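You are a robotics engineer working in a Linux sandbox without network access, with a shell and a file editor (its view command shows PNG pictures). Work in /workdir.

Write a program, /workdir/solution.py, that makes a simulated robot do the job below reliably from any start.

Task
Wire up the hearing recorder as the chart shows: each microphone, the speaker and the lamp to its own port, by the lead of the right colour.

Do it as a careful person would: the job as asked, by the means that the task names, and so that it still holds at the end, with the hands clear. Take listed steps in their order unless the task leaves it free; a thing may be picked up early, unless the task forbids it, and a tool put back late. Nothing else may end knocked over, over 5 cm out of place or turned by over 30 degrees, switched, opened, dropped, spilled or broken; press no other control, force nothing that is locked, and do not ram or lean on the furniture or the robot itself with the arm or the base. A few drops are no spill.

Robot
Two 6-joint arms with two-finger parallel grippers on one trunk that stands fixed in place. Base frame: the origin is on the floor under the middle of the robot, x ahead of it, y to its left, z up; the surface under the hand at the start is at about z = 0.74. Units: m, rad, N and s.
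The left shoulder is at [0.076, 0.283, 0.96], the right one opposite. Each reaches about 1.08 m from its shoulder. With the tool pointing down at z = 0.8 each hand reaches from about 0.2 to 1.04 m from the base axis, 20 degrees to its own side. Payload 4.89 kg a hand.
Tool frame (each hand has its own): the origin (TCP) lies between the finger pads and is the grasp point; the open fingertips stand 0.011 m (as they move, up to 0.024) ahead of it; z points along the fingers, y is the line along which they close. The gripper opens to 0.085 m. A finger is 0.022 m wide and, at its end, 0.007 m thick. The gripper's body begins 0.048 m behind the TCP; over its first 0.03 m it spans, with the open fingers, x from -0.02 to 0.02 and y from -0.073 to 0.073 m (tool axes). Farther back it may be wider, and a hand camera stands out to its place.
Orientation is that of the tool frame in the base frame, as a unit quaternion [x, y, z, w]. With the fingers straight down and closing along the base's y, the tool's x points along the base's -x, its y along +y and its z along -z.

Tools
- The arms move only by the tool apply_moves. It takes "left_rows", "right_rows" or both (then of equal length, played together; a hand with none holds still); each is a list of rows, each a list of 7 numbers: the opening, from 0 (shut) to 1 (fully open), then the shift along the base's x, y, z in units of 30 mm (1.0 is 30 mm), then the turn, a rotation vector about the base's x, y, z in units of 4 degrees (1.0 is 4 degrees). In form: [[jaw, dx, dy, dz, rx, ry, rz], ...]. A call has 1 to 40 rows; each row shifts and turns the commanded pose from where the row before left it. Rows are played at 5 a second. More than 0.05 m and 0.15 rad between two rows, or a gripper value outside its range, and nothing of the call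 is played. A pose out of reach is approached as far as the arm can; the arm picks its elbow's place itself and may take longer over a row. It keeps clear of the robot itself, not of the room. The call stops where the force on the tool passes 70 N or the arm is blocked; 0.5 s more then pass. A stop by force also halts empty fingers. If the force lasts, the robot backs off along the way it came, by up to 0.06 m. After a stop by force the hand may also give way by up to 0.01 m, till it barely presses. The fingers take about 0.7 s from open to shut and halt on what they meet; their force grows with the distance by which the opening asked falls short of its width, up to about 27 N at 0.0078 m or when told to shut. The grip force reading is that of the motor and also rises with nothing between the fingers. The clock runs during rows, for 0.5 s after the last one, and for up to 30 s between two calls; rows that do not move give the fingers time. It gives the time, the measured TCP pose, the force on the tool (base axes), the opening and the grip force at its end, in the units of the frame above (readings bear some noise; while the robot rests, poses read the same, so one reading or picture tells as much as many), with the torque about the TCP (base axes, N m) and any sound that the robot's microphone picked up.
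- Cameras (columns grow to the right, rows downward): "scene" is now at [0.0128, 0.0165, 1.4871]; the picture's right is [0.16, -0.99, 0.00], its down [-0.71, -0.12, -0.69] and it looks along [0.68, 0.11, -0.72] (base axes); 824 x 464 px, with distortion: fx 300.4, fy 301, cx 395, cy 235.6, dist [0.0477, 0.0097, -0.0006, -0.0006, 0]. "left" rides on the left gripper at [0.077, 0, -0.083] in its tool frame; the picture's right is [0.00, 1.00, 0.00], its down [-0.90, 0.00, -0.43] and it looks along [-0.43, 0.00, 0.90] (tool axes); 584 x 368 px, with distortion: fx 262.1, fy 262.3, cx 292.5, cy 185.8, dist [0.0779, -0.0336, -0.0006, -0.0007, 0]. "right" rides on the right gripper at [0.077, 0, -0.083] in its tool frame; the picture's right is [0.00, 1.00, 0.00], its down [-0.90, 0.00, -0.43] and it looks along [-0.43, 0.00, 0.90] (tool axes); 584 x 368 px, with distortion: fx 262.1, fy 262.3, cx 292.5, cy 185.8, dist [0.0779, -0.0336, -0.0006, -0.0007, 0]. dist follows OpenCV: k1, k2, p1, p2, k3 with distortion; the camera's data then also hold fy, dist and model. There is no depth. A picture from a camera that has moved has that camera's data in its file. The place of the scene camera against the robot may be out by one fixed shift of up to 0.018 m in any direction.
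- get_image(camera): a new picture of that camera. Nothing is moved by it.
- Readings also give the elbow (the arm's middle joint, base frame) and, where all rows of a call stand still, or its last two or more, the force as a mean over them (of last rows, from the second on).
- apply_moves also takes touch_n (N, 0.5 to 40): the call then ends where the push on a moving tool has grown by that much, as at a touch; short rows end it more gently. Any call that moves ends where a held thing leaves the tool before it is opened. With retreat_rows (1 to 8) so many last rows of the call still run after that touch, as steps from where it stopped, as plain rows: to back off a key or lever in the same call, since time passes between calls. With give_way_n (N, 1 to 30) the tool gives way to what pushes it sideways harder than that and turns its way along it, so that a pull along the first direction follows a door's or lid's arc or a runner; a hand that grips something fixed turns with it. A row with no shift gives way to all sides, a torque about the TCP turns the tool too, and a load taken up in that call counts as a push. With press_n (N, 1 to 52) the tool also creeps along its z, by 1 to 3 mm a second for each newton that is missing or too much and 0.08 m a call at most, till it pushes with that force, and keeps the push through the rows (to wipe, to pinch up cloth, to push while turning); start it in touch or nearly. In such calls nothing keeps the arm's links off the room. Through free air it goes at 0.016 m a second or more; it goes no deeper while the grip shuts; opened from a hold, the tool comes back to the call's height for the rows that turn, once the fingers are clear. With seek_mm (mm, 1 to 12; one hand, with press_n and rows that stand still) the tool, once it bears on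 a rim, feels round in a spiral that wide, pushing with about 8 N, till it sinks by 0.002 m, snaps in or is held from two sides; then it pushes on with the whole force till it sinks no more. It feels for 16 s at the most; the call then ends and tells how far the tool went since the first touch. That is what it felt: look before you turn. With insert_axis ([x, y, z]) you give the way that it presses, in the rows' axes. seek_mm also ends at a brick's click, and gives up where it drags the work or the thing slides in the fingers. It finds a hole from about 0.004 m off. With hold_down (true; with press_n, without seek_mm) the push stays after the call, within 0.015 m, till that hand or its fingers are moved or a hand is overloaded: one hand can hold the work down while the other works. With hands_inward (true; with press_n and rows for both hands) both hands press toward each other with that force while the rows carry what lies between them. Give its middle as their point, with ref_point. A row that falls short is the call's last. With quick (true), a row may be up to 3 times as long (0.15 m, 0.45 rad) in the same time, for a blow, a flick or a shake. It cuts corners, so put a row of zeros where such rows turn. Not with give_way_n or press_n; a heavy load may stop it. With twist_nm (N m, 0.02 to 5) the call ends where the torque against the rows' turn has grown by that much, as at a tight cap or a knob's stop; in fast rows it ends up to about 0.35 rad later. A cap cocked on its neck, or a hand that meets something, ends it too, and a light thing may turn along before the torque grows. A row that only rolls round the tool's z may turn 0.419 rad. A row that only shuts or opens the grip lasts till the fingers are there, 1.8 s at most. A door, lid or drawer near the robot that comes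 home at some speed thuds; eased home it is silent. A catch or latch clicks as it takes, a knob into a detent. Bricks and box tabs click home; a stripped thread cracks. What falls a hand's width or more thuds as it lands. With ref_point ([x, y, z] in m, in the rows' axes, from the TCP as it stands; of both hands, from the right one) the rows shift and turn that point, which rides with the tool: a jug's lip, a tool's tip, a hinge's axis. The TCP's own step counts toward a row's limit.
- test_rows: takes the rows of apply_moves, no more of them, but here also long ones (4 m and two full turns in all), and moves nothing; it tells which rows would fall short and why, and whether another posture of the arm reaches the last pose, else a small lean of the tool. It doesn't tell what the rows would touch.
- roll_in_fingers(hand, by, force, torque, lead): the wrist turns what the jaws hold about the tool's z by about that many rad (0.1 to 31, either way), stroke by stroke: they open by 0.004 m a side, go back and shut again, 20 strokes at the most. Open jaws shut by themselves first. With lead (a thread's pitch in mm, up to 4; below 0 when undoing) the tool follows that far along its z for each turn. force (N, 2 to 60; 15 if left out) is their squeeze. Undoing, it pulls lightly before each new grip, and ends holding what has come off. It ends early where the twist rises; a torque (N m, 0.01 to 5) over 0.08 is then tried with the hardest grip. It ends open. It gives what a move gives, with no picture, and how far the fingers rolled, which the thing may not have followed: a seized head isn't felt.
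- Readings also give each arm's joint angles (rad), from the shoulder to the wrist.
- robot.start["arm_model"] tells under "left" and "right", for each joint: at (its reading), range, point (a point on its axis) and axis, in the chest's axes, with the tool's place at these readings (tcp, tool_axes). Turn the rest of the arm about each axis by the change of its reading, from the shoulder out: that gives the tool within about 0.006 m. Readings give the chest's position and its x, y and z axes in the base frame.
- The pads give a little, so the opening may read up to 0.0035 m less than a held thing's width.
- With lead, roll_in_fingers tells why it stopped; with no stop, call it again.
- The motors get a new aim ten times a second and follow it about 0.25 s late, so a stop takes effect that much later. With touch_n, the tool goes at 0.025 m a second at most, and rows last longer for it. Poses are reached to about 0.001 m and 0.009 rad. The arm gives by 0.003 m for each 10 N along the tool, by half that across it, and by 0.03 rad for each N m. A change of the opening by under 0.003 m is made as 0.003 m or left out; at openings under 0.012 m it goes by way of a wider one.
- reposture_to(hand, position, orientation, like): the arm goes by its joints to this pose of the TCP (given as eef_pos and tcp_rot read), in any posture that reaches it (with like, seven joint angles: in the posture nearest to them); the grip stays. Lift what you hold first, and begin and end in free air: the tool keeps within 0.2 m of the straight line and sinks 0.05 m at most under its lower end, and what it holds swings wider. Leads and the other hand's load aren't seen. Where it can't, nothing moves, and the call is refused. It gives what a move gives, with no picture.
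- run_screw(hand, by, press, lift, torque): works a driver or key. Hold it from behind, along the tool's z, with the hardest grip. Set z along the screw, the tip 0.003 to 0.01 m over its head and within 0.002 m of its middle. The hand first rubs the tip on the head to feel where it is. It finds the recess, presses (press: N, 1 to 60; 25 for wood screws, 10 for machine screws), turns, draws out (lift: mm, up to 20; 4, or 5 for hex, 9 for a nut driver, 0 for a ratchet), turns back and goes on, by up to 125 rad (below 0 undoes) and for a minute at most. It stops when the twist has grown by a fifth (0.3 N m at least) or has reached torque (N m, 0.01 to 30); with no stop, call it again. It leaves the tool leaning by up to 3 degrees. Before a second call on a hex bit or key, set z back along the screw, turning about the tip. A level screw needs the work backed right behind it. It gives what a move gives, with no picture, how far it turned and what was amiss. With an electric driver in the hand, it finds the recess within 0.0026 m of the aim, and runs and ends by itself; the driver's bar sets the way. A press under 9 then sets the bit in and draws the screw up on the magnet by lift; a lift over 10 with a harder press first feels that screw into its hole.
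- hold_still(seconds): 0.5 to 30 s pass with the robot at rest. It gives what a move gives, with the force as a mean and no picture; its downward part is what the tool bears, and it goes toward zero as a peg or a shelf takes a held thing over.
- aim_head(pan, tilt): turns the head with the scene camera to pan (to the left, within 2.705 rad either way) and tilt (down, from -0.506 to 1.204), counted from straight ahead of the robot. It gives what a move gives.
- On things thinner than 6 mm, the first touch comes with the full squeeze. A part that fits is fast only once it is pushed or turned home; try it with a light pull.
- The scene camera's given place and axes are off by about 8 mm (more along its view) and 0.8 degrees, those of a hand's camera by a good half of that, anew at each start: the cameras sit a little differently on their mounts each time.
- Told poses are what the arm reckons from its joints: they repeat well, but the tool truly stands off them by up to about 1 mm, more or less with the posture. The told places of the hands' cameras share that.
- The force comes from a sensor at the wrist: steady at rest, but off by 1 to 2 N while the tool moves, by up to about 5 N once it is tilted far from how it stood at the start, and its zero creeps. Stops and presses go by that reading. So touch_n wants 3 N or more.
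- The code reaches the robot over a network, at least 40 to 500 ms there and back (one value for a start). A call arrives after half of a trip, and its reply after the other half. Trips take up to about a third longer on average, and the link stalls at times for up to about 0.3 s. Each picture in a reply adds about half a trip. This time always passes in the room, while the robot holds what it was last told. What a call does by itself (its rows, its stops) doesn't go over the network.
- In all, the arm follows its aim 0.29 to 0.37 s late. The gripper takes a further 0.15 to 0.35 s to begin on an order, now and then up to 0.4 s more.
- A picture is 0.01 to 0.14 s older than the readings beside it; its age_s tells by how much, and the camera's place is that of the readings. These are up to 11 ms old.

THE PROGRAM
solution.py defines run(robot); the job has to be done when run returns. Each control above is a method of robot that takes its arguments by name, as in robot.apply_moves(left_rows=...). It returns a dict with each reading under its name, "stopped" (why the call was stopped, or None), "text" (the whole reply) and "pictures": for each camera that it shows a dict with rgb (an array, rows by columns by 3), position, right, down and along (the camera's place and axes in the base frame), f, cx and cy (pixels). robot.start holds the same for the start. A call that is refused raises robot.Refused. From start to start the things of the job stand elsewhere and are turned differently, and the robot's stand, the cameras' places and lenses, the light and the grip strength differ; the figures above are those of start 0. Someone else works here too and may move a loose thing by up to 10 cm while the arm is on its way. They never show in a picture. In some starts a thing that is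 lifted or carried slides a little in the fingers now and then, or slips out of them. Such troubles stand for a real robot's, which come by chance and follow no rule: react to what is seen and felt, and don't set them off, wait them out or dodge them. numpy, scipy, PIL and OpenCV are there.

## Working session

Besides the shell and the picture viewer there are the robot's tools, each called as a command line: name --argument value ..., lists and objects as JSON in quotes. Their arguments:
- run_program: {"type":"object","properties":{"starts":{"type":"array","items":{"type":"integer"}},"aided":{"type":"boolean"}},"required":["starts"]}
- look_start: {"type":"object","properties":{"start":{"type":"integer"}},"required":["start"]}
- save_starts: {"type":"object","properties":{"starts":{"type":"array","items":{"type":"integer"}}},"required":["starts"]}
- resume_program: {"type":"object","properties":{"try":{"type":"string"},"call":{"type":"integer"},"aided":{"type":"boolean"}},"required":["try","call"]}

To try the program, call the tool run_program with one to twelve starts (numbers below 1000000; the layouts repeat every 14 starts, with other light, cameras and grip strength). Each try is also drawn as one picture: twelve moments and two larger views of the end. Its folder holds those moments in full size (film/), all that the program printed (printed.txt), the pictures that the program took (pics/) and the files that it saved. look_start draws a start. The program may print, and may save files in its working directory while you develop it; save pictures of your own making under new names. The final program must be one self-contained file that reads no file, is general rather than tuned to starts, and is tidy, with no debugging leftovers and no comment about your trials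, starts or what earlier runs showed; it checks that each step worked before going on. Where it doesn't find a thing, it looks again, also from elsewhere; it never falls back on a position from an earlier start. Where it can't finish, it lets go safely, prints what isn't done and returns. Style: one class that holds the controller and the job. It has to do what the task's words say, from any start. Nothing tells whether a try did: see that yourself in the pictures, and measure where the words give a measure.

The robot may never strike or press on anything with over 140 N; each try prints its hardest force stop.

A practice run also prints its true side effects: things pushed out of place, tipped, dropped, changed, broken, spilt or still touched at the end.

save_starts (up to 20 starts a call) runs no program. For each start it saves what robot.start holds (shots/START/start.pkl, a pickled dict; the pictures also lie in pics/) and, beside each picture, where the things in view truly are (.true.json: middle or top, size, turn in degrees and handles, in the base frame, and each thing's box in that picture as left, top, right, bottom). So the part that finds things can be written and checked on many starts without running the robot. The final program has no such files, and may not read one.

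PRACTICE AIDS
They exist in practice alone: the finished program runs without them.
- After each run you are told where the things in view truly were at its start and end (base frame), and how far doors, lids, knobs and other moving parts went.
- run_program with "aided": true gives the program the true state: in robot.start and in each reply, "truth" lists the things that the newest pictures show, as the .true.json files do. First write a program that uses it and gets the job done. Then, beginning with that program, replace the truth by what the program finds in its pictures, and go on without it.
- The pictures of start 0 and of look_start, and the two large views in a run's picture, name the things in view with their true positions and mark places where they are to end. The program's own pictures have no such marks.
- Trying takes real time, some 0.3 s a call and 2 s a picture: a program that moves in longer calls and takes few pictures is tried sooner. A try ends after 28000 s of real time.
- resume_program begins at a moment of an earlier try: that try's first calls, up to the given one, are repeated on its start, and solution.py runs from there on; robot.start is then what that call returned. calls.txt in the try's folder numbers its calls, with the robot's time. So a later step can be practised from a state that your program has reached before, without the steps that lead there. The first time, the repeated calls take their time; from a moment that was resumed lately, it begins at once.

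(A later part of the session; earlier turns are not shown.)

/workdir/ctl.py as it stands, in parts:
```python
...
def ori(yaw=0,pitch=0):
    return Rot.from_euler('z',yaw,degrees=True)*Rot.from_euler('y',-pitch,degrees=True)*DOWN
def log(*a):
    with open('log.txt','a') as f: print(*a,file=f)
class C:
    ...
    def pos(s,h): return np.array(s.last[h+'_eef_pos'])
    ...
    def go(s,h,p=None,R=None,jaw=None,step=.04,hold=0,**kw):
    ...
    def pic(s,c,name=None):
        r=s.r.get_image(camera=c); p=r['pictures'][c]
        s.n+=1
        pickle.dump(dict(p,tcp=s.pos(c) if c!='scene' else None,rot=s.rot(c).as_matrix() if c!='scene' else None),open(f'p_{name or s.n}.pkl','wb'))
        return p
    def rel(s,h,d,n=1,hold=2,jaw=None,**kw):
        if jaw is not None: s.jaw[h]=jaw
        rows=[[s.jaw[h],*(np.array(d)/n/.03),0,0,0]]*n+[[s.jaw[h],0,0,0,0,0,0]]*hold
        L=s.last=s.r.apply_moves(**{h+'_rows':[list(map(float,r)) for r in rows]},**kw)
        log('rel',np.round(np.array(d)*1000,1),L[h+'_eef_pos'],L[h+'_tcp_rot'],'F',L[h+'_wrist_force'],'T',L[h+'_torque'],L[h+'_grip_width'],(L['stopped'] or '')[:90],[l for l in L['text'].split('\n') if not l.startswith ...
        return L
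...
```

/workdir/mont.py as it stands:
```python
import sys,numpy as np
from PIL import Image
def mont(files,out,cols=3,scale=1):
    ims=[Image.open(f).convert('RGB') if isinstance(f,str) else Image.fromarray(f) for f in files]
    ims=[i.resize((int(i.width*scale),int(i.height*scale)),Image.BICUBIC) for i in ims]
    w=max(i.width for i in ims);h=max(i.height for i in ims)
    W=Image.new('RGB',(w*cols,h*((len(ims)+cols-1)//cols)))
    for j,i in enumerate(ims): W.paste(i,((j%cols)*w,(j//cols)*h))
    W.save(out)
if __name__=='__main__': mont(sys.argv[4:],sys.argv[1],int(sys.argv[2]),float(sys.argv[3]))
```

run_program --starts '[0]'

```text
start 0: the program ran to its end; ended at 199 s after 108 calls; force stops 0; side effects: hr green lead a is still touched; picture: runs/006_start0/film.png
truly, at the start (base frame, m): red lead middle [0.668, 0.27, 0.753]; red plug middle [0.777, 0.234, 0.756], turned -90.0 degrees; red plug middle [0.777, 0.306, 0.756], turned -90.0 degrees; blue lead middle [0.668, 0.4, 0.753]; blue plug middle [0.777, 0.364, 0.756], turned -90.0 degrees; blue plug middle [0.777, 0.436, 0.756], turned -90.0 degrees; green lead middle [0.668, 0.14, 0.753]; green plug middle [0.777, 0.104, 0.756], turned -90.0 degrees; green plug middle [0.777, 0.176, 0.756], turned -90.0 degrees; yellow lead middle [0.668, 0.01, 0.753]; yellow plug middle [0.777, 0.046, 0.756], turned -90.0 degrees; yellow plug middle [0.777, -0.026, 0.756], turned -90.0 degrees; white lead middle [0.668, -0.25, 0.753]; white plug middle [0.778, -0.214, 0.756], turned -90.0 degrees; white plug middle [0.778, -0.286, 0.756], turned -90.0 degrees; orange lead middle [0.668, -0.12, 0.753]
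truly, at the end (base frame, m): red lead middle [0.669, 0.27, 0.753]; red plug middle [0.778, 0.234, 0.756], turned -90.0 degrees; red plug middle [0.778, 0.306, 0.756], turned -90.0 degrees; blue lead middle [0.669, 0.4, 0.753]; green lead middle [0.674, 0.124, 0.762]; green plug middle [0.783, 0.104, 0.789], turned -90.0 degrees; green plug middle [0.779, 0.176, 0.756], turned -80.0 degrees; yellow lead middle [0.669, 0.01, 0.753]; yellow plug middle [0.778, 0.046, 0.756], turned -90.0 degrees; yellow plug middle [0.778, -0.026, 0.756], turned -90.0 degrees; white lead middle [0.669, -0.25, 0.753]; white plug middle [0.778, -0.214, 0.756], turned -90.0 degrees; white plug middle [0.778, -0.286, 0.756], turned -90.0 degrees; orange lead middle [0.669, -0.12, 0.753]; orange plug middle [0.776, -0.084, 0.756], turned -90.0 degrees; orange plug middle [0.776, -0.156, 0.756], turned -90.0 degrees
```

```bash
cd /workdir; grep -E '^T ' runs/006_start0/log.txt | cut -c1-330
```

```text
T dy 0 dz 0 pitch 0 yaw 0 : [-3.3  0.5  0.7] F[-1.0, 0.2, -0.1] [] | [ 3.7  0.5 -0.5] F[-3.4, -0.4, -1.8] [] | [14.1  0.2 -0.3] F[-14.7, 1.2, 0.3] ['heard: snap']
T dy 1 dz 0 pitch 0 yaw 0 : [-4.2  0.6 -0.7] F[-0.7, 0.3, -0.3] [] | [ 3.4 -0.3 -0.5] F[-3.6, -1.0, 0.2] [] | [13.7 -0.1 -0.4] F[-15.2, -0.2, 2.4] ['heard: snap']
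T dy -1 dz 0 pitch 0 yaw 0 : [-4.2 -0.3 -0.5] F[-0.8, 0.5, -0.2] [] | [ 3.4  1.1 -0.1] F[-3.0, 4.4, -0.7] [] | [14.2  1.1 -0.2] F[-12.3, 4.8, 1.5] ['heard: snap']
T dy 0 dz 1 pitch 0 yaw 0 : [-4.2 -0.9  0.5] F[-1.0, 0.4, -0.4] [] | [ 3.   0.2 -1.5] F[-3.0, 2.2, -3.7] [] | [14.1  0.  -1.3] F[-14.5, 2.8, 0.0] ['heard: snap']
T dy 0 dz -1 pitch 0 yaw 0 : [-4.2  0.8 -0. ] F[-1.1, 0.2, 0.1] [] | [3.1 0.  0.8] F[-3.0, 0.1, 0.6] [] | [13.6  0.4  0.5] F[-13.2, 0.3, 3.6] ['heard: snap']
T dy 1.6 dz 0 pitch 0 yaw 0 : [-3.7  0.6 -0.1] F[-0.6, 0.1, -0.3] [] | [ 2.9 -0.8 -0.5] F[-3.2, -3.6, -1.7] [] | [13.8 -0.6 -0.3] F[-12.4, -0.4, 0.0] ['heard: snap']
T dy -1.6 dz 0 pitch 0 yaw 0 : [-4.2  0.5 -0.3] F[-0.6, 0.6, -0.1] [] | [ 0.3 -0.6  0.8] F[-14.1, 2.0, 2.4] []
T dy 0 dz 1.6 pitch 0 yaw 0 : [-4.2 -0.6 -0.3] F[-0.9, 0.2, -0.4] [] | [ 4.   0.5 -2.1] F[-2.9, 2.7, -2.0] [] | [14.4  0.7 -1.8] F[-15.0, 4.8, -0.8] ['heard: snap']
T dy 0 dz -1.6 pitch 0 yaw 0 : [-3.7 -0.1  0.2] F[-0.6, 0.1, 0.0] [] | [3.9 0.4 0.8] F[-3.8, 0.7, 2.3] [] | [14.2  0.1  1.1] F[-14.4, 3.2, 4.4] ['heard: snap']
T dy 2.3 dz 0 pitch 0 yaw 0 : [-3.9  0.8  0.9] F[-1.0, 0.0, -0.3] [] | [ 1.2 -0.7 -0. ] F[-6.8, -2.2, -0.2] []
T dy -2.3 dz 0 pitch 0 yaw 0 : [-4.1  0.1 -0. ] F[-1.2, 0.5, -0.2] [] | [ 0.3 -0.5  0.2] F[-11.3, 2.7, 1.4] []
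T dy 0 dz 2.3 pitch 0 yaw 0 : [-4.3  0.3 -1. ] F[-0.7, 0.5, -0.2] [] | [ 3.7  0.3 -2.6] F[-3.3, 2.4, -3.8] [] | [14.4  0.2 -2.6] F[-13.7, 3.5, -2.0] ['heard: snap']
T dy 0 dz -2.3 pitch 0 yaw 0 : [-3.8 -0.3  0.2] F[-0.9, 0.5, -0.2] [] | [ 0.6 -0.7  0.8] F[-11.7, 2.8, 3.0] []
T dy 3 dz 0 pitch 0 yaw 0 : [-4.3 -0.2  0.3] F[-0.6, 0.3, -0.1] [] | [ 0.2 -0.4  0.6] F[-13.8, 0.8, 3.1] []
T dy 0 dz 3 pitch 0 yaw 0 : [-3.8 -0.6 -0.1] F[-1.1, 0.4, 0.0] [] | [ 0.7 -0.7  0.1] F[-13.8, 1.7, 2.2] []
T dy 0 dz 0 pitch 4 yaw 0 : [-4.   0.8 -0.1] F[-0.8, 0.5, 0.0] [] | [ 3.3 -0.1 -0.6] F[-1.9, -0.2, 0.2] [] | [10.1 -0.2  0.1] F[-25.5, 1.9, 3.4] []
T dy 0 dz 0 pitch -4 yaw 0 : [-3.7 -0.4  0.2] F[-1.0, 0.6, -0.4] [] | [ 3.7 -0.1 -0.2] F[-4.7, 0.8, -0.7] [] | [ 8.5 -0.1 -0.5] F[-31.9, 5.5, 3.6] []
T dy 0 dz 0 pitch 0 yaw 4 : [-3.4 -0.   0.5] F[-0.9, 0.4, -0.2] [] | [ 3.4 -0.1 -0.6] F[-3.3, -0.2, -2.1] [] | [9.9 0.1 0.4] F[-31.0, 5.4, 4.0] []
T dy 0 dz 0 pitch 8 yaw 0 : [-4.4  0.  -0.7] F[-0.8, 0.5, -0.2] [] | [ 2.6  0.  -0.3] F[-3.5, 0.6, 0.0] [] | [ 7.2 -0.4  0.3] F[-35.4, 5.5, 6.8] []
T dy 0 dz 0 pitch 0 yaw 8 : [-4.1  0.   0.1] F[-1.2, 0.4, -0.1] [] | [ 3.4  0.3 -0.9] F[-4.3, 0.3, -0.5] [] | [ 7.5  0.4 -0.2] F[-35.8, 6.1, 6.0] []
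T dy 0 dz 0 pitch 0 yaw 0 : [-3.5  0.  -0. ] F[-1.2, -0.1, -0.2] [] | [ 4.  -0.2 -0.6] F[-2.6, -1.2, -2.3] [] | [15.6 -0.1 -0.7] F[-10.8, -0.9, -1.3] ['heard: snap']
```

```bash
cd /workdir; cat > exp1.py <<'E'
S=dict(JUDGE=.425,TRUSTEE=.3375,WITNESS=.250,CH1=.170,CH2=.132,CH3=.094,CH4=.056,SPK=.018,LAMPP=-.020,LAMP=-.100,DEBTOR=-.1875,SPEAKER=-.275)
def plugs(c,h,col):
    r=c.r.get_image(camera=h)
    return [t for t in r['truth'] if t['name']==col+' plug' and t['centre'][0]<.812]
def do(c,h,col,y,sock):
    log('=====',col,y,sock)
    P=20
    c.go(h,[.78,y,.83],ori(0,P),jaw=.3,hold=1)
    T=plugs(c,h,col);log(T)
    t=min(T,key=lambda t:abs(t['centre'][1]-y)) if T else dict(centre=[.7755,y,.756],yaw=-90)
    a=t['yaw']+90; u=np.array([np.cos(np.radians(a)),np.sin(np.radians(a)),0])
    off=.0085-(.002 if col=='orange' else 0)
    g=np.array(t['centre'])-off*u; g[2]=.7772
    R=ori(a,P)
    c.go(h,g+[0,0,.04],R,hold=1);c.pic(h)
    c.go(h,g,R,step=.005,touch_n=6);c.go(h,g,R,hold=1) if not c.last['stopped'] else None
    c.go(h,jaw=0,hold=3);c.pic(h)
    c.go(h,g+[-.005,0,.045],R,step=.02)
    R=ori(0,P)
    c.go(h,[.775,S[sock],.822],R,step=.025)
    c.go(h,[.79,S[sock],.7972],R,step=.02,hold=1)
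    c.go(h,[.794,S[sock],.7972],R,step=.02,hold=1);c.pic(h)
    c.rel(h,[.012+(.004 if col=='orange' else 0),0,0],n=6)
    c.rel(h,[.014-(.004 if col=='orange' else 0),0,0],n=7)
    c.rel(h,[-.003,0,0])
    c.go(h,jaw=.26,hold=3)
    c.go(h,c.pos(h)+[-.015,0,.05],R)
    c.go(h,[.70,.27 if h=='left' else -.11,.93],ori(0,0),jaw=1,hold=1);c.pic(h,f'o{c.k:02d}');c.k+=1
def run(robot):
    c=C(robot);c.k=0
    c.go('right',[.55,-.3,1.0])
    for a in [('green',.104,'CH3'),('green',.176,'TRUSTEE'),('red',.234,'CH1'),('blue',.364,'CH2'),('blue',.436,'WITNESS'),('red',.306,'JUDGE')]: do(c,'left',*a)
    c.go('left',[.55,.4,1.0])
    for a in [('yellow',.046,'CH4'),('yellow',-.026,'DEBTOR'),('orange',-.084,'LAMPP'),('orange',-.156,'LAMP'),('white',-.286,'SPEAKER'),('white',-.214,'SPK')]: do(c,'right',*a)
    c.go('right',[.55,-.3,1.0])
E
cat ctl.py exp1.py > solution.py
```

```text
(no output)
```

run_program --starts '[0]' --aided true

```text
start 0: the program ran to its end; ended at 344 s after 243 calls; force stops 0; side effects: none; picture: runs/007_start0/film.png
truly, at the start (base frame, m): red lead middle [0.668, 0.27, 0.753]; red plug middle [0.777, 0.234, 0.756], turned -90.0 degrees; red plug middle [0.777, 0.306, 0.756], turned -90.0 degrees; blue lead middle [0.668, 0.4, 0.753]; blue plug middle [0.777, 0.364, 0.756], turned -90.0 degrees; blue plug middle [0.777, 0.436, 0.756], turned -90.0 degrees; green lead middle [0.668, 0.14, 0.753]; green plug middle [0.777, 0.104, 0.756], turned -90.0 degrees; green plug middle [0.777, 0.176, 0.756], turned -90.0 degrees; yellow lead middle [0.668, 0.01, 0.753]; yellow plug middle [0.777, 0.046, 0.756], turned -90.0 degrees; yellow plug middle [0.777, -0.026, 0.756], turned -90.0 degrees; white lead middle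 [0.668, -0.25, 0.753]; white plug middle [0.778, -0.214, 0.756], turned -90.0 degrees; white plug middle [0.778, -0.286, 0.756], turned -90.0 degrees; orange lead middle [0.668, -0.12, 0.753]
truly, at the end (base frame, m): red lead middle [0.735, 0.295, 0.763]; red plug middle [0.822, 0.17, 0.776], turned -91.0 degrees; red plug middle [0.822, 0.425, 0.776], turned -89.0 degrees; blue lead middle [0.715, 0.193, 0.763]; blue plug middle [0.822, 0.132, 0.776], turned -90.0 degrees; blue plug middle [0.822, 0.25, 0.776], turned -90.0 degrees; green lead middle [0.732, 0.217, 0.762]; green plug middle [0.822, 0.094, 0.776], turned -91.0 degrees; green plug middle [0.822, 0.337, 0.776], turned -89.0 degrees; yellow lead middle [0.731, -0.064, 0.765]; yellow plug middle [0.822, 0.056, 0.776], turned -89.0 degrees; yellow plug middle [0.822, -0.186, 0.776], turned -91.0 degrees; white lead middle [0.749, -0.128, 0.77]; white plug middle [0.822, 0.018, 0.776], turned -90.0 degrees; white plug middle [0.822, -0.274, 0.776], turned -90.0 degrees; orange lead middle [0.714, -0.055, 0.761]
```

```bash
cd /workdir; grep -E '=====|heard|^rel \[1' runs/007_start0/log.txt | cut -c1-170;  python3 -c "
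from mont import *
import pickle,glob
L=lambda f:pickle.load(open(f,'rb'))['rgb'][::-1,::-1]
mont([L(f)[50:300] for f in sorted(glob.glob('runs/007_start0/p_o*.pkl'))],'v/a.png',3,1)"
```

```text
===== green 0.104 CH3
rel [12.  0.  0.] [0.8048, 0.0943, 0.7966] [-0.001, 0.985, -0.001, 0.172] F [-4.7, 1.6, -1.8] T [0.04, 0.0, 0.05] 0.0127  []
rel [14.  0.  0.] [0.8122, 0.0942, 0.7968] [0.0, 0.986, 0.001, 0.167] F [-27.8, 5.4, 2.1] T [0.13, 0.12, 0.13] 0.0127  ['heard: snap']
===== green 0.176 TRUSTEE
rel [12.  0.  0.] [0.8033, 0.3377, 0.7973] [0.002, 0.985, -0.004, 0.171] F [-7.2, -0.9, -0.9] T [0.02, 0.08, -0.01] 0.0127  []
rel [14.  0.  0.] [0.8135, 0.3377, 0.7973] [0.001, 0.986, -0.003, 0.167] F [-20.3, 0.0, 3.1] T [0.01, 0.13, 0.02] 0.0127  ['heard: snap']
===== red 0.234 CH1
rel [12.  0.  0.] [0.8054, 0.1701, 0.7972] [0.001, 0.985, 0.002, 0.172] F [-3.8, 2.0, 0.1] T [0.01, -0.1, 0.04] 0.0127  []
rel [14.  0.  0.] [0.8127, 0.17, 0.7974] [0.002, 0.986, 0.004, 0.167] F [-25.1, 5.0, 3.7] T [0.13, 0.1, 0.06] 0.0127  ['heard: snap']
===== blue 0.364 CH2
rel [12.  0.  0.] [0.8044, 0.1322, 0.7969] [-0.001, 0.985, 0.002, 0.171] F [-6.0, 2.0, 0.9] T [0.0, 0.01, 0.03] 0.0131  []
rel [14.  0.  0.] [0.8125, 0.1318, 0.7971] [-0.001, 0.986, 0.003, 0.167] F [-24.3, 5.1, 3.5] T [0.06, 0.14, 0.01] 0.0127  ['heard: snap']
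===== blue 0.436 WITNESS
rel [12.  0.  0.] [0.8043, 0.2497, 0.7964] [0.0, 0.986, 0.002, 0.169] F [-5.4, 1.7, -1.9] T [0.02, -0.02, 0.06] 0.0131  []
rel [14.  0.  0.] [0.814, 0.2501, 0.7968] [0.001, 0.986, 0.003, 0.165] F [-21.9, 4.0, 2.2] T [0.09, 0.17, 0.01] 0.0127  ['heard: snap']
===== red 0.306 JUDGE
rel [12.  0.  0.] [0.8044, 0.425, 0.7967] [-0.002, 0.986, 0.004, 0.169] F [-7.1, 1.8, -1.8] T [0.03, 0.01, 0.07] 0.0127  []
rel [14.  0.  0.] [0.814, 0.4249, 0.7967] [-0.001, 0.986, 0.004, 0.164] F [-20.5, 2.3, 0.7] T [-0.05, 0.17, 0.03] 0.0127  ['heard: snap']
===== yellow 0.046 CH4
rel [12.  0.  0.] [0.805, 0.0557, 0.7967] [0.0, 0.985, 0.002, 0.17] F [-4.0, -1.7, 1.4] T [-0.08, 0.22, -0.07] 0.0127  []
rel [14.  0.  0.] [0.8137, 0.0558, 0.797] [-0.001, 0.986, 0.0, 0.166] F [-20.1, -5.1, 3.0] T [-0.17, 0.27, -0.13] 0.0127  ['heard: snap']
===== yellow -0.026 DEBTOR
rel [12.  0.  0.] [0.8038, -0.1874, 0.7969] [0.001, 0.986, 0.001, 0.169] F [-7.1, 2.0, 1.1] T [-0.03, 0.17, 0.04] 0.0127  []
rel [14.  0.  0.] [0.8137, -0.187, 0.7975] [0.001, 0.986, 0.001, 0.164] F [-20.9, 0.6, 4.5] T [-0.06, 0.3, 0.0] 0.0127  ['heard: snap']
===== orange -0.084 LAMPP
rel [16.  0.  0.] [0.8074, -0.0204, 0.7967] [-0.001, 0.986, -0.001, 0.168] F [-9.7, -1.0, 1.2] T [-0.04, 0.25, -0.02] 0.0127  []
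rel [10.  0.  0.] [0.8132, -0.0201, 0.7969] [0.001, 0.986, -0.003, 0.165] F [-22.2, -4.0, 2.4] T [-0.05, 0.35, 0.01] 0.0127  ['heard: snap']
===== orange -0.156 LAMP
rel [16.  0.  0.] [0.8079, -0.0999, 0.7965] [-0.001, 0.986, -0.003, 0.168] F [-6.5, 0.4, -0.1] T [-0.05, 0.22, 0.01] 0.0131  []
rel [10.  0.  0.] [0.8135, -0.0998, 0.7965] [-0.001, 0.986, -0.005, 0.164] F [-22.7, -3.1, 3.0] T [-0.12, 0.34, -0.07] 0.0127  ['heard: snap']
===== white -0.286 SPEAKER
rel [12.  0.  0.] [0.8045, -0.2752, 0.7962] [-0.002, 0.986, 0.0, 0.168] F [-5.2, 0.2, -0.9] T [0.0, 0.25, 0.03] 0.0127  []
rel [14.  0.  0.] [0.8143, -0.2751, 0.7964] [-0.001, 0.986, -0.001, 0.165] F [-19.4, -0.9, 1.3] T [-0.03, 0.21, -0.03] 0.0127  ['heard: snap']
===== white -0.214 SPK
rel [12.  0.  0.] [0.8041, 0.0178, 0.7965] [0.0, 0.986, -0.002, 0.169] F [-4.7, -0.8, -0.9] T [-0.02, 0.21, 0.0] 0.0127  []
rel [14.  0.  0.] [0.8143, 0.0181, 0.7966] [0.0, 0.986, -0.002, 0.165] F [-16.1, -2.8, 1.9] T [-0.15, 0.15, -0.01] 0.0127  ['heard: snap']
```

View /workdir/v/a.png

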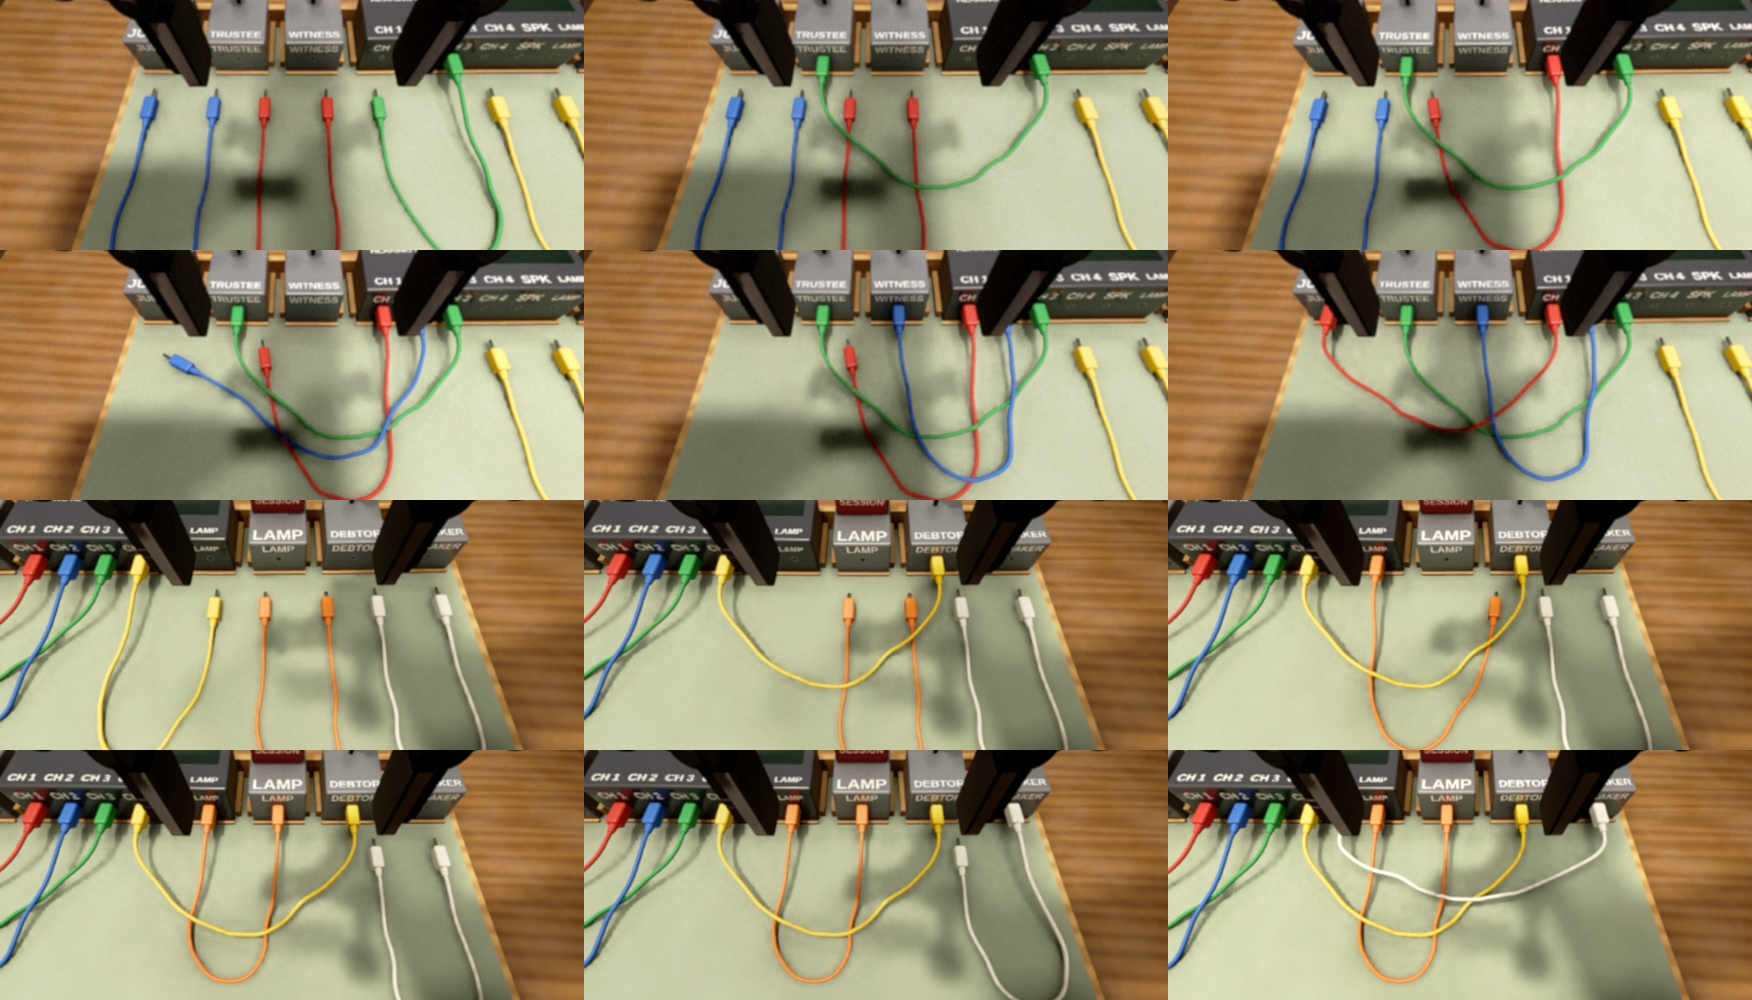

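```bash
mkdir -p /workdir/src; cd /workdir; cat > src/a_view.py <<'E'
"""Wires up the hearing recorder as its chart shows.

The hand cameras find the sockets, and the words over them are matched with the words on the chart.
Each plug is then pinched off the mat, measured in the fingers and pushed straight into its socket.
"""
import itertools

import cv2
import numpy as np
from scipy import ndimage
from scipy.optimize import least_squares, linear_sum_assignment
from scipy.spatial.transform import Rotation

HANDS = ("left", "right")
UP = np.array([0.0, 0.0, 1.0])
SURFACE_Z = 0.74


def heading(yaw):
    return np.array([np.cos(yaw), np.sin(yaw), 0.0])


def wrap(angle):
    return (angle + np.pi) % (2 * np.pi) - np.pi


def tool_turn(yaw, lean):
    """Fingers down, then leaning by `lean` toward the heading `yaw`, with the camera behind them."""
    return Rotation.from_euler("ZY", [yaw, np.pi - lean])


class View:
    """A picture with its camera model; `tool` is the pose of the hand that took it."""

    def __init__(self, picture, tool=None, mount=None):
        self.picture, self.tool = picture, tool
        self.rgb = np.asarray(picture["rgb"], np.uint8)
        self.focal = np.array([picture["f"], picture.get("fy", picture["f"])])
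        self.centre = np.array([picture["cx"], picture["cy"]])
        self.dist = np.array(picture.get("dist", np.zeros(5)), float)
        self.remount(np.zeros(6) if mount is None else mount)

    def remount(self, mount):
        """Corrects the told camera pose by a shift and a turn, both in the camera's own axes."""
        axes = np.array([self.picture[k] for k in ("right", "down", "along")], float)
        self.position = np.array(self.picture["position"], float) + mount[:3] @ axes
        self.axes = Rotation.from_rotvec(mount[3:]).as_matrix().T @ axes

    def project(self, points):
        local = (np.asarray(points) - self.position) @ self.axes.T
        flat = np.clip(local[..., :2] / np.maximum(local[..., 2:], 1e-3), -2, 2)
        x, y = flat[..., 0], flat[..., 1]
        k1, k2, p1, p2, k3 = self.dist
        r2 = np.minimum(x * x + y * y, 2.5)
        gain = 1 + r2 * (k1 + r2 * (k2 + r2 * k3))
        bent = [x * gain + 2 * p1 * x * y + p2 * (r2 + 2 * x * x), y * gain + p1 * (r2 + 2 * y * y) + 2 * p2 * x * y]
        return np.stack(bent, -1) * self.focal + self.centre

    def rays(self, pixels):
        flat = (np.asarray(pixels, float).reshape(-1, 1, 2) - self.centre) / self.focal
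        flat = cv2.undistortPoints(flat, np.eye(3), self.dist).reshape(-1, 2)
        rays = np.c_[flat, np.ones(len(flat))] @ self.axes
        return rays / np.linalg.norm(rays, axis=1, keepdims=True)

    def on_plane(self, pixels, point, normal):
        rays = self.rays(pixels)
        return self.position + rays * ((point - self.position) @ normal / (rays @ normal))[:, None]

    def warp(self, image, points):
        """The picture-sized `image`, sampled at a grid of points in the room; zero outside the picture."""
        pixels = self.project(points).astype(np.float32)
        return cv2.remap(image, pixels[..., 0], pixels[..., 1], cv2.INTER_LINEAR)


def grid(middle, right, down, width, height, step):
    """Points of a plane, `step` apart, as the rows and columns of a picture of it."""
    across, along = (step * np.arange(-round(size / step / 2), round(size / step / 2) + 1) for size in (width, height))
    return middle + along[:, None, None] * down + across[None, :, None] * right


def find_mat(view):
    """The pale green mat in a scene picture: the middle of its far edge, its heading and its width."""
    rgb = cv2.GaussianBlur(view.rgb, (0, 0), 1.5).astype(np.float32) + 1
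    red, green, blue = np.moveaxis(rgb, -1, 0)
    pale = (green > 80) & (green > 1.06 * blue) & (green > 0.93 * red) & (blue > 0.6 * green)
    pale &= 2 * green > 1.055 * (red + blue)
    points = grid(np.array([0.8, 0, SURFACE_Z]), heading(np.pi / 2), heading(0), 2.0, 1.2, 0.004)
    flat = cv2.morphologyEx(view.warp(pale.astype(np.uint8), points), cv2.MORPH_CLOSE, np.ones((7, 7)))
    parts, count = ndimage.label(cv2.morphologyEx(flat, cv2.MORPH_OPEN, np.ones((9, 9))))
    if not count:
        return None
    mat = points[parts == 1 + np.argmax(np.bincount(parts.ravel())[1:])]

    def bounds(yaw):
        return [np.percentile(mat @ heading(a), [1, 99]) for a in (yaw, yaw + np.pi / 2)]

    yaw = min(np.radians(np.arange(-40, 40, 0.5)), key=lambda a: np.prod(np.diff(bounds(a))))
    (near, far), (right, left) = bounds(yaw)
    if far - near < 0.15 or left - right < 0.6:
        return None
    return far * heading(yaw) + (left + right) / 2 * heading(yaw + np.pi / 2) + SURFACE_Z * UP, yaw, left - right
E
cat > t_mat.py <<'E'
exec(open('src/a_view.py').read())
import pickle,json,glob
np.set_printoptions(precision=3,suppress=True)
for i in sorted(int(f.split('/')[1]) for f in glob.glob('shots/*/')):
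    d=pickle.load(open(f'shots/{i}/start.pkl','rb'))
    T=[t for t in json.load(open(f'shots/{i}/pics/000_scene.true.json'))['things'] if t['name']=='green plug']
    a,b=sorted([np.array(t['centre']) for t in T],key=lambda c:c[1]); yaw=np.radians(T[0]['yaw']+90)
    c=(a+b)/2+.0555*heading(yaw)-.065*heading(yaw+np.pi/2)
    r=find_mat(View(d['pictures']['scene']))
    print(i,r and (r[0]-c,round(np.degrees(r[1]-yaw),1),round(r[2],3)))
E
python3 t_mat.py
```

```text
0 (array([ 0.064, -0.015, -0.016]), np.float64(0.0), np.float64(0.792))
1 (array([ 0.058,  0.005, -0.016]), np.float64(0.5), np.float64(0.804))
2 (array([ 0.036,  0.021, -0.016]), np.float64(0.0), np.float64(0.78))
3 (array([ 0.047,  0.013, -0.016]), np.float64(0.0), np.float64(0.792))
4 (array([ 0.039,  0.028, -0.016]), np.float64(-0.5), np.float64(0.789))
5 (array([ 0.062,  0.014, -0.016]), np.float64(1.5), np.float64(0.792))
6 None
7 None
8 (array([ 0.062,  0.056, -0.016]), np.float64(6.5), np.float64(0.745))
9 (array([ 0.006, -0.001, -0.016]), np.float64(-1.0), np.float64(0.771))
10 (array([ 0.016, -0.023, -0.016]), np.float64(-1.5), np.float64(0.786))
11 (array([ 0.047, -0.013, -0.016]), np.float64(0.0), np.float64(0.784))
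12 (array([ 0.05 ,  0.001, -0.016]), np.float64(0.5), np.float64(0.796))
13 (array([ 0.012,  0.003, -0.016]), np.float64(0.0), np.float64(0.784))
14 None
15 (array([ 0.02 ,  0.011, -0.016]), np.float64(0.0), np.float64(0.772))
16 (array([ 0.038,  0.004, -0.016]), np.float64(1.0), np.float64(0.789))
17 (array([ 0.047, -0.007, -0.016]), np.float64(-1.0), np.float64(0.791))
18 None
19 (array([ 0.031, -0.025, -0.016]), np.float64(1.5), np.float64(0.798))
```

save_starts --starts '[20,21,22,23,24,25,26,27,28,29,30,31,32,33,34,35,36,37,38,39]'

```text
shots/20: start.pkl, pics/000_scene.true.json, pics/000_right.true.json, pics/000_left.true.json
shots/21: start.pkl, pics/000_scene.true.json, pics/000_right.true.json, pics/000_left.true.json
shots/22: start.pkl, pics/000_scene.true.json, pics/000_right.true.json, pics/000_left.true.json
shots/23: start.pkl, pics/000_scene.true.json, pics/000_right.true.json, pics/000_left.true.json
shots/24: start.pkl, pics/000_scene.true.json, pics/000_right.true.json, pics/000_left.true.json
shots/25: start.pkl, pics/000_scene.true.json, pics/000_right.true.json, pics/000_left.true.json
shots/26: start.pkl, pics/000_scene.true.json, pics/000_right.true.json, pics/000_left.true.json
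shots/27: start.pkl, pics/000_scene.true.json, pics/000_right.true.json, pics/000_left.true.json
shots/28: start.pkl, pics/000_scene.true.json, pics/000_right.true.json, pics/000_left.true.json
shots/29: start.pkl, pics/000_scene.true.json, pics/000_right.true.json, pics/000_left.true.json
shots/30: start.pkl, pics/000_scene.true.json, pics/000_right.true.json, pics/000_left.true.json
shots/31: start.pkl, pics/000_scene.true.json, pics/000_right.true.json, pics/000_left.true.json
shots/32: start.pkl, pics/000_scene.true.json, pics/000_right.true.json, pics/000_left.true.json
shots/33: start.pkl, pics/000_scene.true.json, pics/000_right.true.json, pics/000_left.true.json
shots/34: start.pkl, pics/000_scene.true.json, pics/000_right.true.json, pics/000_left.true.json
shots/35: start.pkl, pics/000_scene.true.json, pics/000_right.true.json, pics/000_left.true.json
shots/36: start.pkl, pics/000_scene.true.json, pics/000_right.true.json, pics/000_left.true.json
shots/37: start.pkl, pics/000_scene.true.json, pics/000_right.true.json, pics/000_left.true.json
shots/38: start.pkl, pics/000_scene.true.json, pics/000_right.true.json, pics/000_left.true.json
shots/39: start.pkl, pics/000_scene.true.json, pics/000_right.true.json, pics/000_left.true.json
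```

save_starts --starts '[40,41,42,43,44,45,46,47,48,49,50,51,52,53,54,55,56,57,58,59]'

```text
shots/40: start.pkl, pics/000_scene.true.json, pics/000_right.true.json, pics/000_left.true.json
shots/41: start.pkl, pics/000_scene.true.json, pics/000_right.true.json, pics/000_left.true.json
shots/42: start.pkl, pics/000_scene.true.json, pics/000_right.true.json, pics/000_left.true.json
shots/43: start.pkl, pics/000_scene.true.json, pics/000_right.true.json, pics/000_left.true.json
shots/44: start.pkl, pics/000_scene.true.json, pics/000_right.true.json, pics/000_left.true.json
shots/45: start.pkl, pics/000_scene.true.json, pics/000_right.true.json, pics/000_left.true.json
shots/46: start.pkl, pics/000_scene.true.json, pics/000_right.true.json, pics/000_left.true.json
shots/47: start.pkl, pics/000_scene.true.json, pics/000_right.true.json, pics/000_left.true.json
shots/48: start.pkl, pics/000_scene.true.json, pics/000_right.true.json, pics/000_left.true.json
shots/49: start.pkl, pics/000_scene.true.json, pics/000_right.true.json, pics/000_left.true.json
shots/50: start.pkl, pics/000_scene.true.json, pics/000_right.true.json, pics/000_left.true.json
shots/51: start.pkl, pics/000_scene.true.json, pics/000_right.true.json, pics/000_left.true.json
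shots/52: start.pkl, pics/000_scene.true.json, pics/000_right.true.json, pics/000_left.true.json
shots/53: start.pkl, pics/000_scene.true.json, pics/000_right.true.json, pics/000_left.true.json
shots/54: start.pkl, pics/000_scene.true.json, pics/000_right.true.json, pics/000_left.true.json
shots/55: start.pkl, pics/000_scene.true.json, pics/000_right.true.json, pics/000_left.true.json
shots/56: start.pkl, pics/000_scene.true.json, pics/000_right.true.json, pics/000_left.true.json
shots/57: start.pkl, pics/000_scene.true.json, pics/000_right.true.json, pics/000_left.true.json
shots/58: start.pkl, pics/000_scene.true.json, pics/000_right.true.json, pics/000_left.true.json
shots/59: start.pkl, pics/000_scene.true.json, pics/000_right.true.json, pics/000_left.true.json
```

```bash
cd /workdir; cat > t_col.py <<'E'
exec(open('src/a_view.py').read())
import pickle,json,glob
np.set_printoptions(precision=2,suppress=True,linewidth=200)
rows={c:[] for c in ['scene','left','right']}
for i in sorted(int(f.split('/')[1]) for f in glob.glob('shots/*/')):
    d=pickle.load(open(f'shots/{i}/start.pkl','rb'))
    T=[t for t in json.load(open(f'shots/{i}/pics/000_scene.true.json'))['things'] if t['name']=='green plug']
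    a,b=sorted([np.array(t['centre']) for t in T],key=lambda c:c[1]); yaw=np.radians(T[0]['yaw']+90)
    c=(a+b)/2+.0555*heading(yaw)-.065*heading(yaw+np.pi/2);c[2]=.75
    for cam in rows:
        v=View(d['pictures'][cam])
        m=v.warp(v.rgb,grid(c-.13*heading(yaw),heading(yaw+np.pi/2),heading(yaw),.7,.16,.004)).reshape(-1,3);m=np.median(m[m.sum(1)>100],0)
        rows[cam].append([m[1],np.log(m[0]/m[1]),np.log(m[2]/m[1])])
for cam in rows: print(cam);print(np.percentile(rows[cam],[0,5,25,50,75,95,100],axis=0).T)
E
python3 t_col.py
```

```text
scene
[[176.   192.9  203.75 214.   225.25 235.   247.  ]
 [ -0.07  -0.05  -0.02   0.     0.01   0.03   0.06]
 [ -0.21  -0.2   -0.15  -0.13  -0.12  -0.09  -0.07]]
left
[[169.   176.95 188.5  198.   205.25 218.35 227.  ]
 [ -0.08  -0.05  -0.02  -0.01   0.01   0.04   0.04]
 [ -0.27  -0.21  -0.19  -0.17  -0.16  -0.13  -0.12]]
right
[[163.   178.   189.75 201.5  209.   221.55 255.  ]
 [ -0.06  -0.04  -0.02  -0.01   0.01   0.02   0.06]
 [ -0.21  -0.2   -0.19  -0.17  -0.16  -0.13  -0.04]]
```

```bash
cd /workdir; python3 - <<'E'
s=open('src/a_view.py').read()
s=s[:s.index('def find_mat')]+'''def tint(rgb):
    """Red and blue against green, as logarithms: a colour without its brightness."""
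    level = np.log(np.asarray(rgb, np.float32) + 8)
    return level[..., [0, 2]] - level[..., 1:2]


def find_mat(view):
    """The pale mat under the leads in a scene picture: the middle of its far edge, its heading and its width."""
    points = grid(np.array([0.8, 0, SURFACE_Z]), heading(np.pi / 2), heading(0), 2.0, 1.2, 0.004)
    rgb = cv2.GaussianBlur(view.warp(view.rgb, points), (0, 0), 0.8)
    colour = tint(rgb)
    pale = (rgb[..., 1] > 90) & (np.abs(colour - (0, -0.15)).max(-1) < 0.16)
    green = (colour.max(-1) < -0.2) & (rgb[..., 1] > 70)
    likely = cv2.blur(green.astype(np.float32), (41, 41)) * cv2.blur(pale.astype(np.float32), (41, 41)) ** 3
    if likely.max() < 0.002:
        return None
    near_seed = np.linalg.norm(points - points.reshape(-1, 3)[likely.argmax()], axis=-1) < 0.08
    shade = np.median(rgb[pale & near_seed], 0)
    alike = (np.abs(colour - tint(shade) + (0.02, 0.03)) < (0.07, 0.11)).all(-1) & (rgb[..., 1] > 0.5 * shade[1])
    alike = cv2.morphologyEx(alike.astype(np.uint8), cv2.MORPH_CLOSE, np.ones((7, 7)))
    parts, _ = ndimage.label(cv2.morphologyEx(alike, cv2.MORPH_OPEN, np.ones((21, 21))))
    sizes = np.bincount(parts[near_seed], minlength=2)[1:]
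    if not sizes.any():
        return None
    mat = points[parts == 1 + sizes.argmax()]

    def bounds(yaw):
        return [np.percentile(mat @ heading(a), [2, 98]) for a in (yaw, yaw + np.pi / 2)]

    yaw = min(np.radians(np.arange(-40, 40, 0.5)), key=lambda a: np.prod(np.diff(bounds(a))))
    (near, far), (right, left) = bounds(yaw)
    if not (0.15 < far - near < 0.35 and left - right > 0.6):
        return None
    return far * heading(yaw) + (left + right) / 2 * heading(yaw + np.pi / 2) + SURFACE_Z * UP, yaw, left - right
'''
open('src/a_view.py','w').write(s)
E
python3 t_mat.py | sed 's/np.float64//g;s/array//' | paste - - 
```

```text
0 None	1 None
2 None	3 None
4 None	5 (([ 0.043,  0.013, -0.016]), (1.0), (0.769))
6 (([-0.007, -0.   , -0.016]), (1.0), (0.754))	7 None
8 (([-0.   ,  0.011, -0.016]), (0.0), (0.756))	9 None
10 None	11 None
12 None	13 None
14 None	15 None
16 None	17 None
18 None	19 None
20 None	21 None
22 None	23 None
24 None	25 None
26 None	27 None
28 None	29 None
30 None	31 None
32 None	33 (([ 0.018, -0.004, -0.016]), (1.5), (0.766))
34 None	35 None
36 None	37 None
38 None	39 None
40 None	41 (([ 0.016, -0.014, -0.016]), (0.0), (0.773))
42 None	43 None
44 None	45 None
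46 None	47 (([ 0.055,  0.001, -0.016]), (-1.0), (0.771))
48 (([ 0.055, -0.005, -0.016]), (0.0), (0.8))	49 (([ 0.039, -0.007, -0.016]), (1.0), (0.766))
50 None	51 None
52 None	53 None
54 None	55 None
56 None	57 (([-0.011, -0.001, -0.016]), (1.0), (0.747))
58 None	59 None
```

```bash
cd /workdir; cat > t_dbg.py <<'E'
s=open('src/a_view.py').read()
s=s.replace("    if likely.max() < 0.002:","    D.append([rgb,np.dstack([pale*120,green*255,0*pale]).astype(np.uint8)]);print(likely.max())\n    if 0:").replace("    sizes = np.bincount","    D[-1].append(np.dstack([alike*120,(parts>0)*200,near_seed*200]).astype(np.uint8))\n    sizes = np.bincount")
D=[];exec(s)
import pickle
from mont import *
for i in [0,1,7]: print(find_mat(View(pickle.load(open(f'shots/{i}/start.pkl','rb'))['pictures']['scene'])))
mont(sum(D,[]),'v/a.png',3,.8)
E
python3 t_dbg.py
```

```text
0.07984884
None
0.08338971
None
0.026477259
None
```

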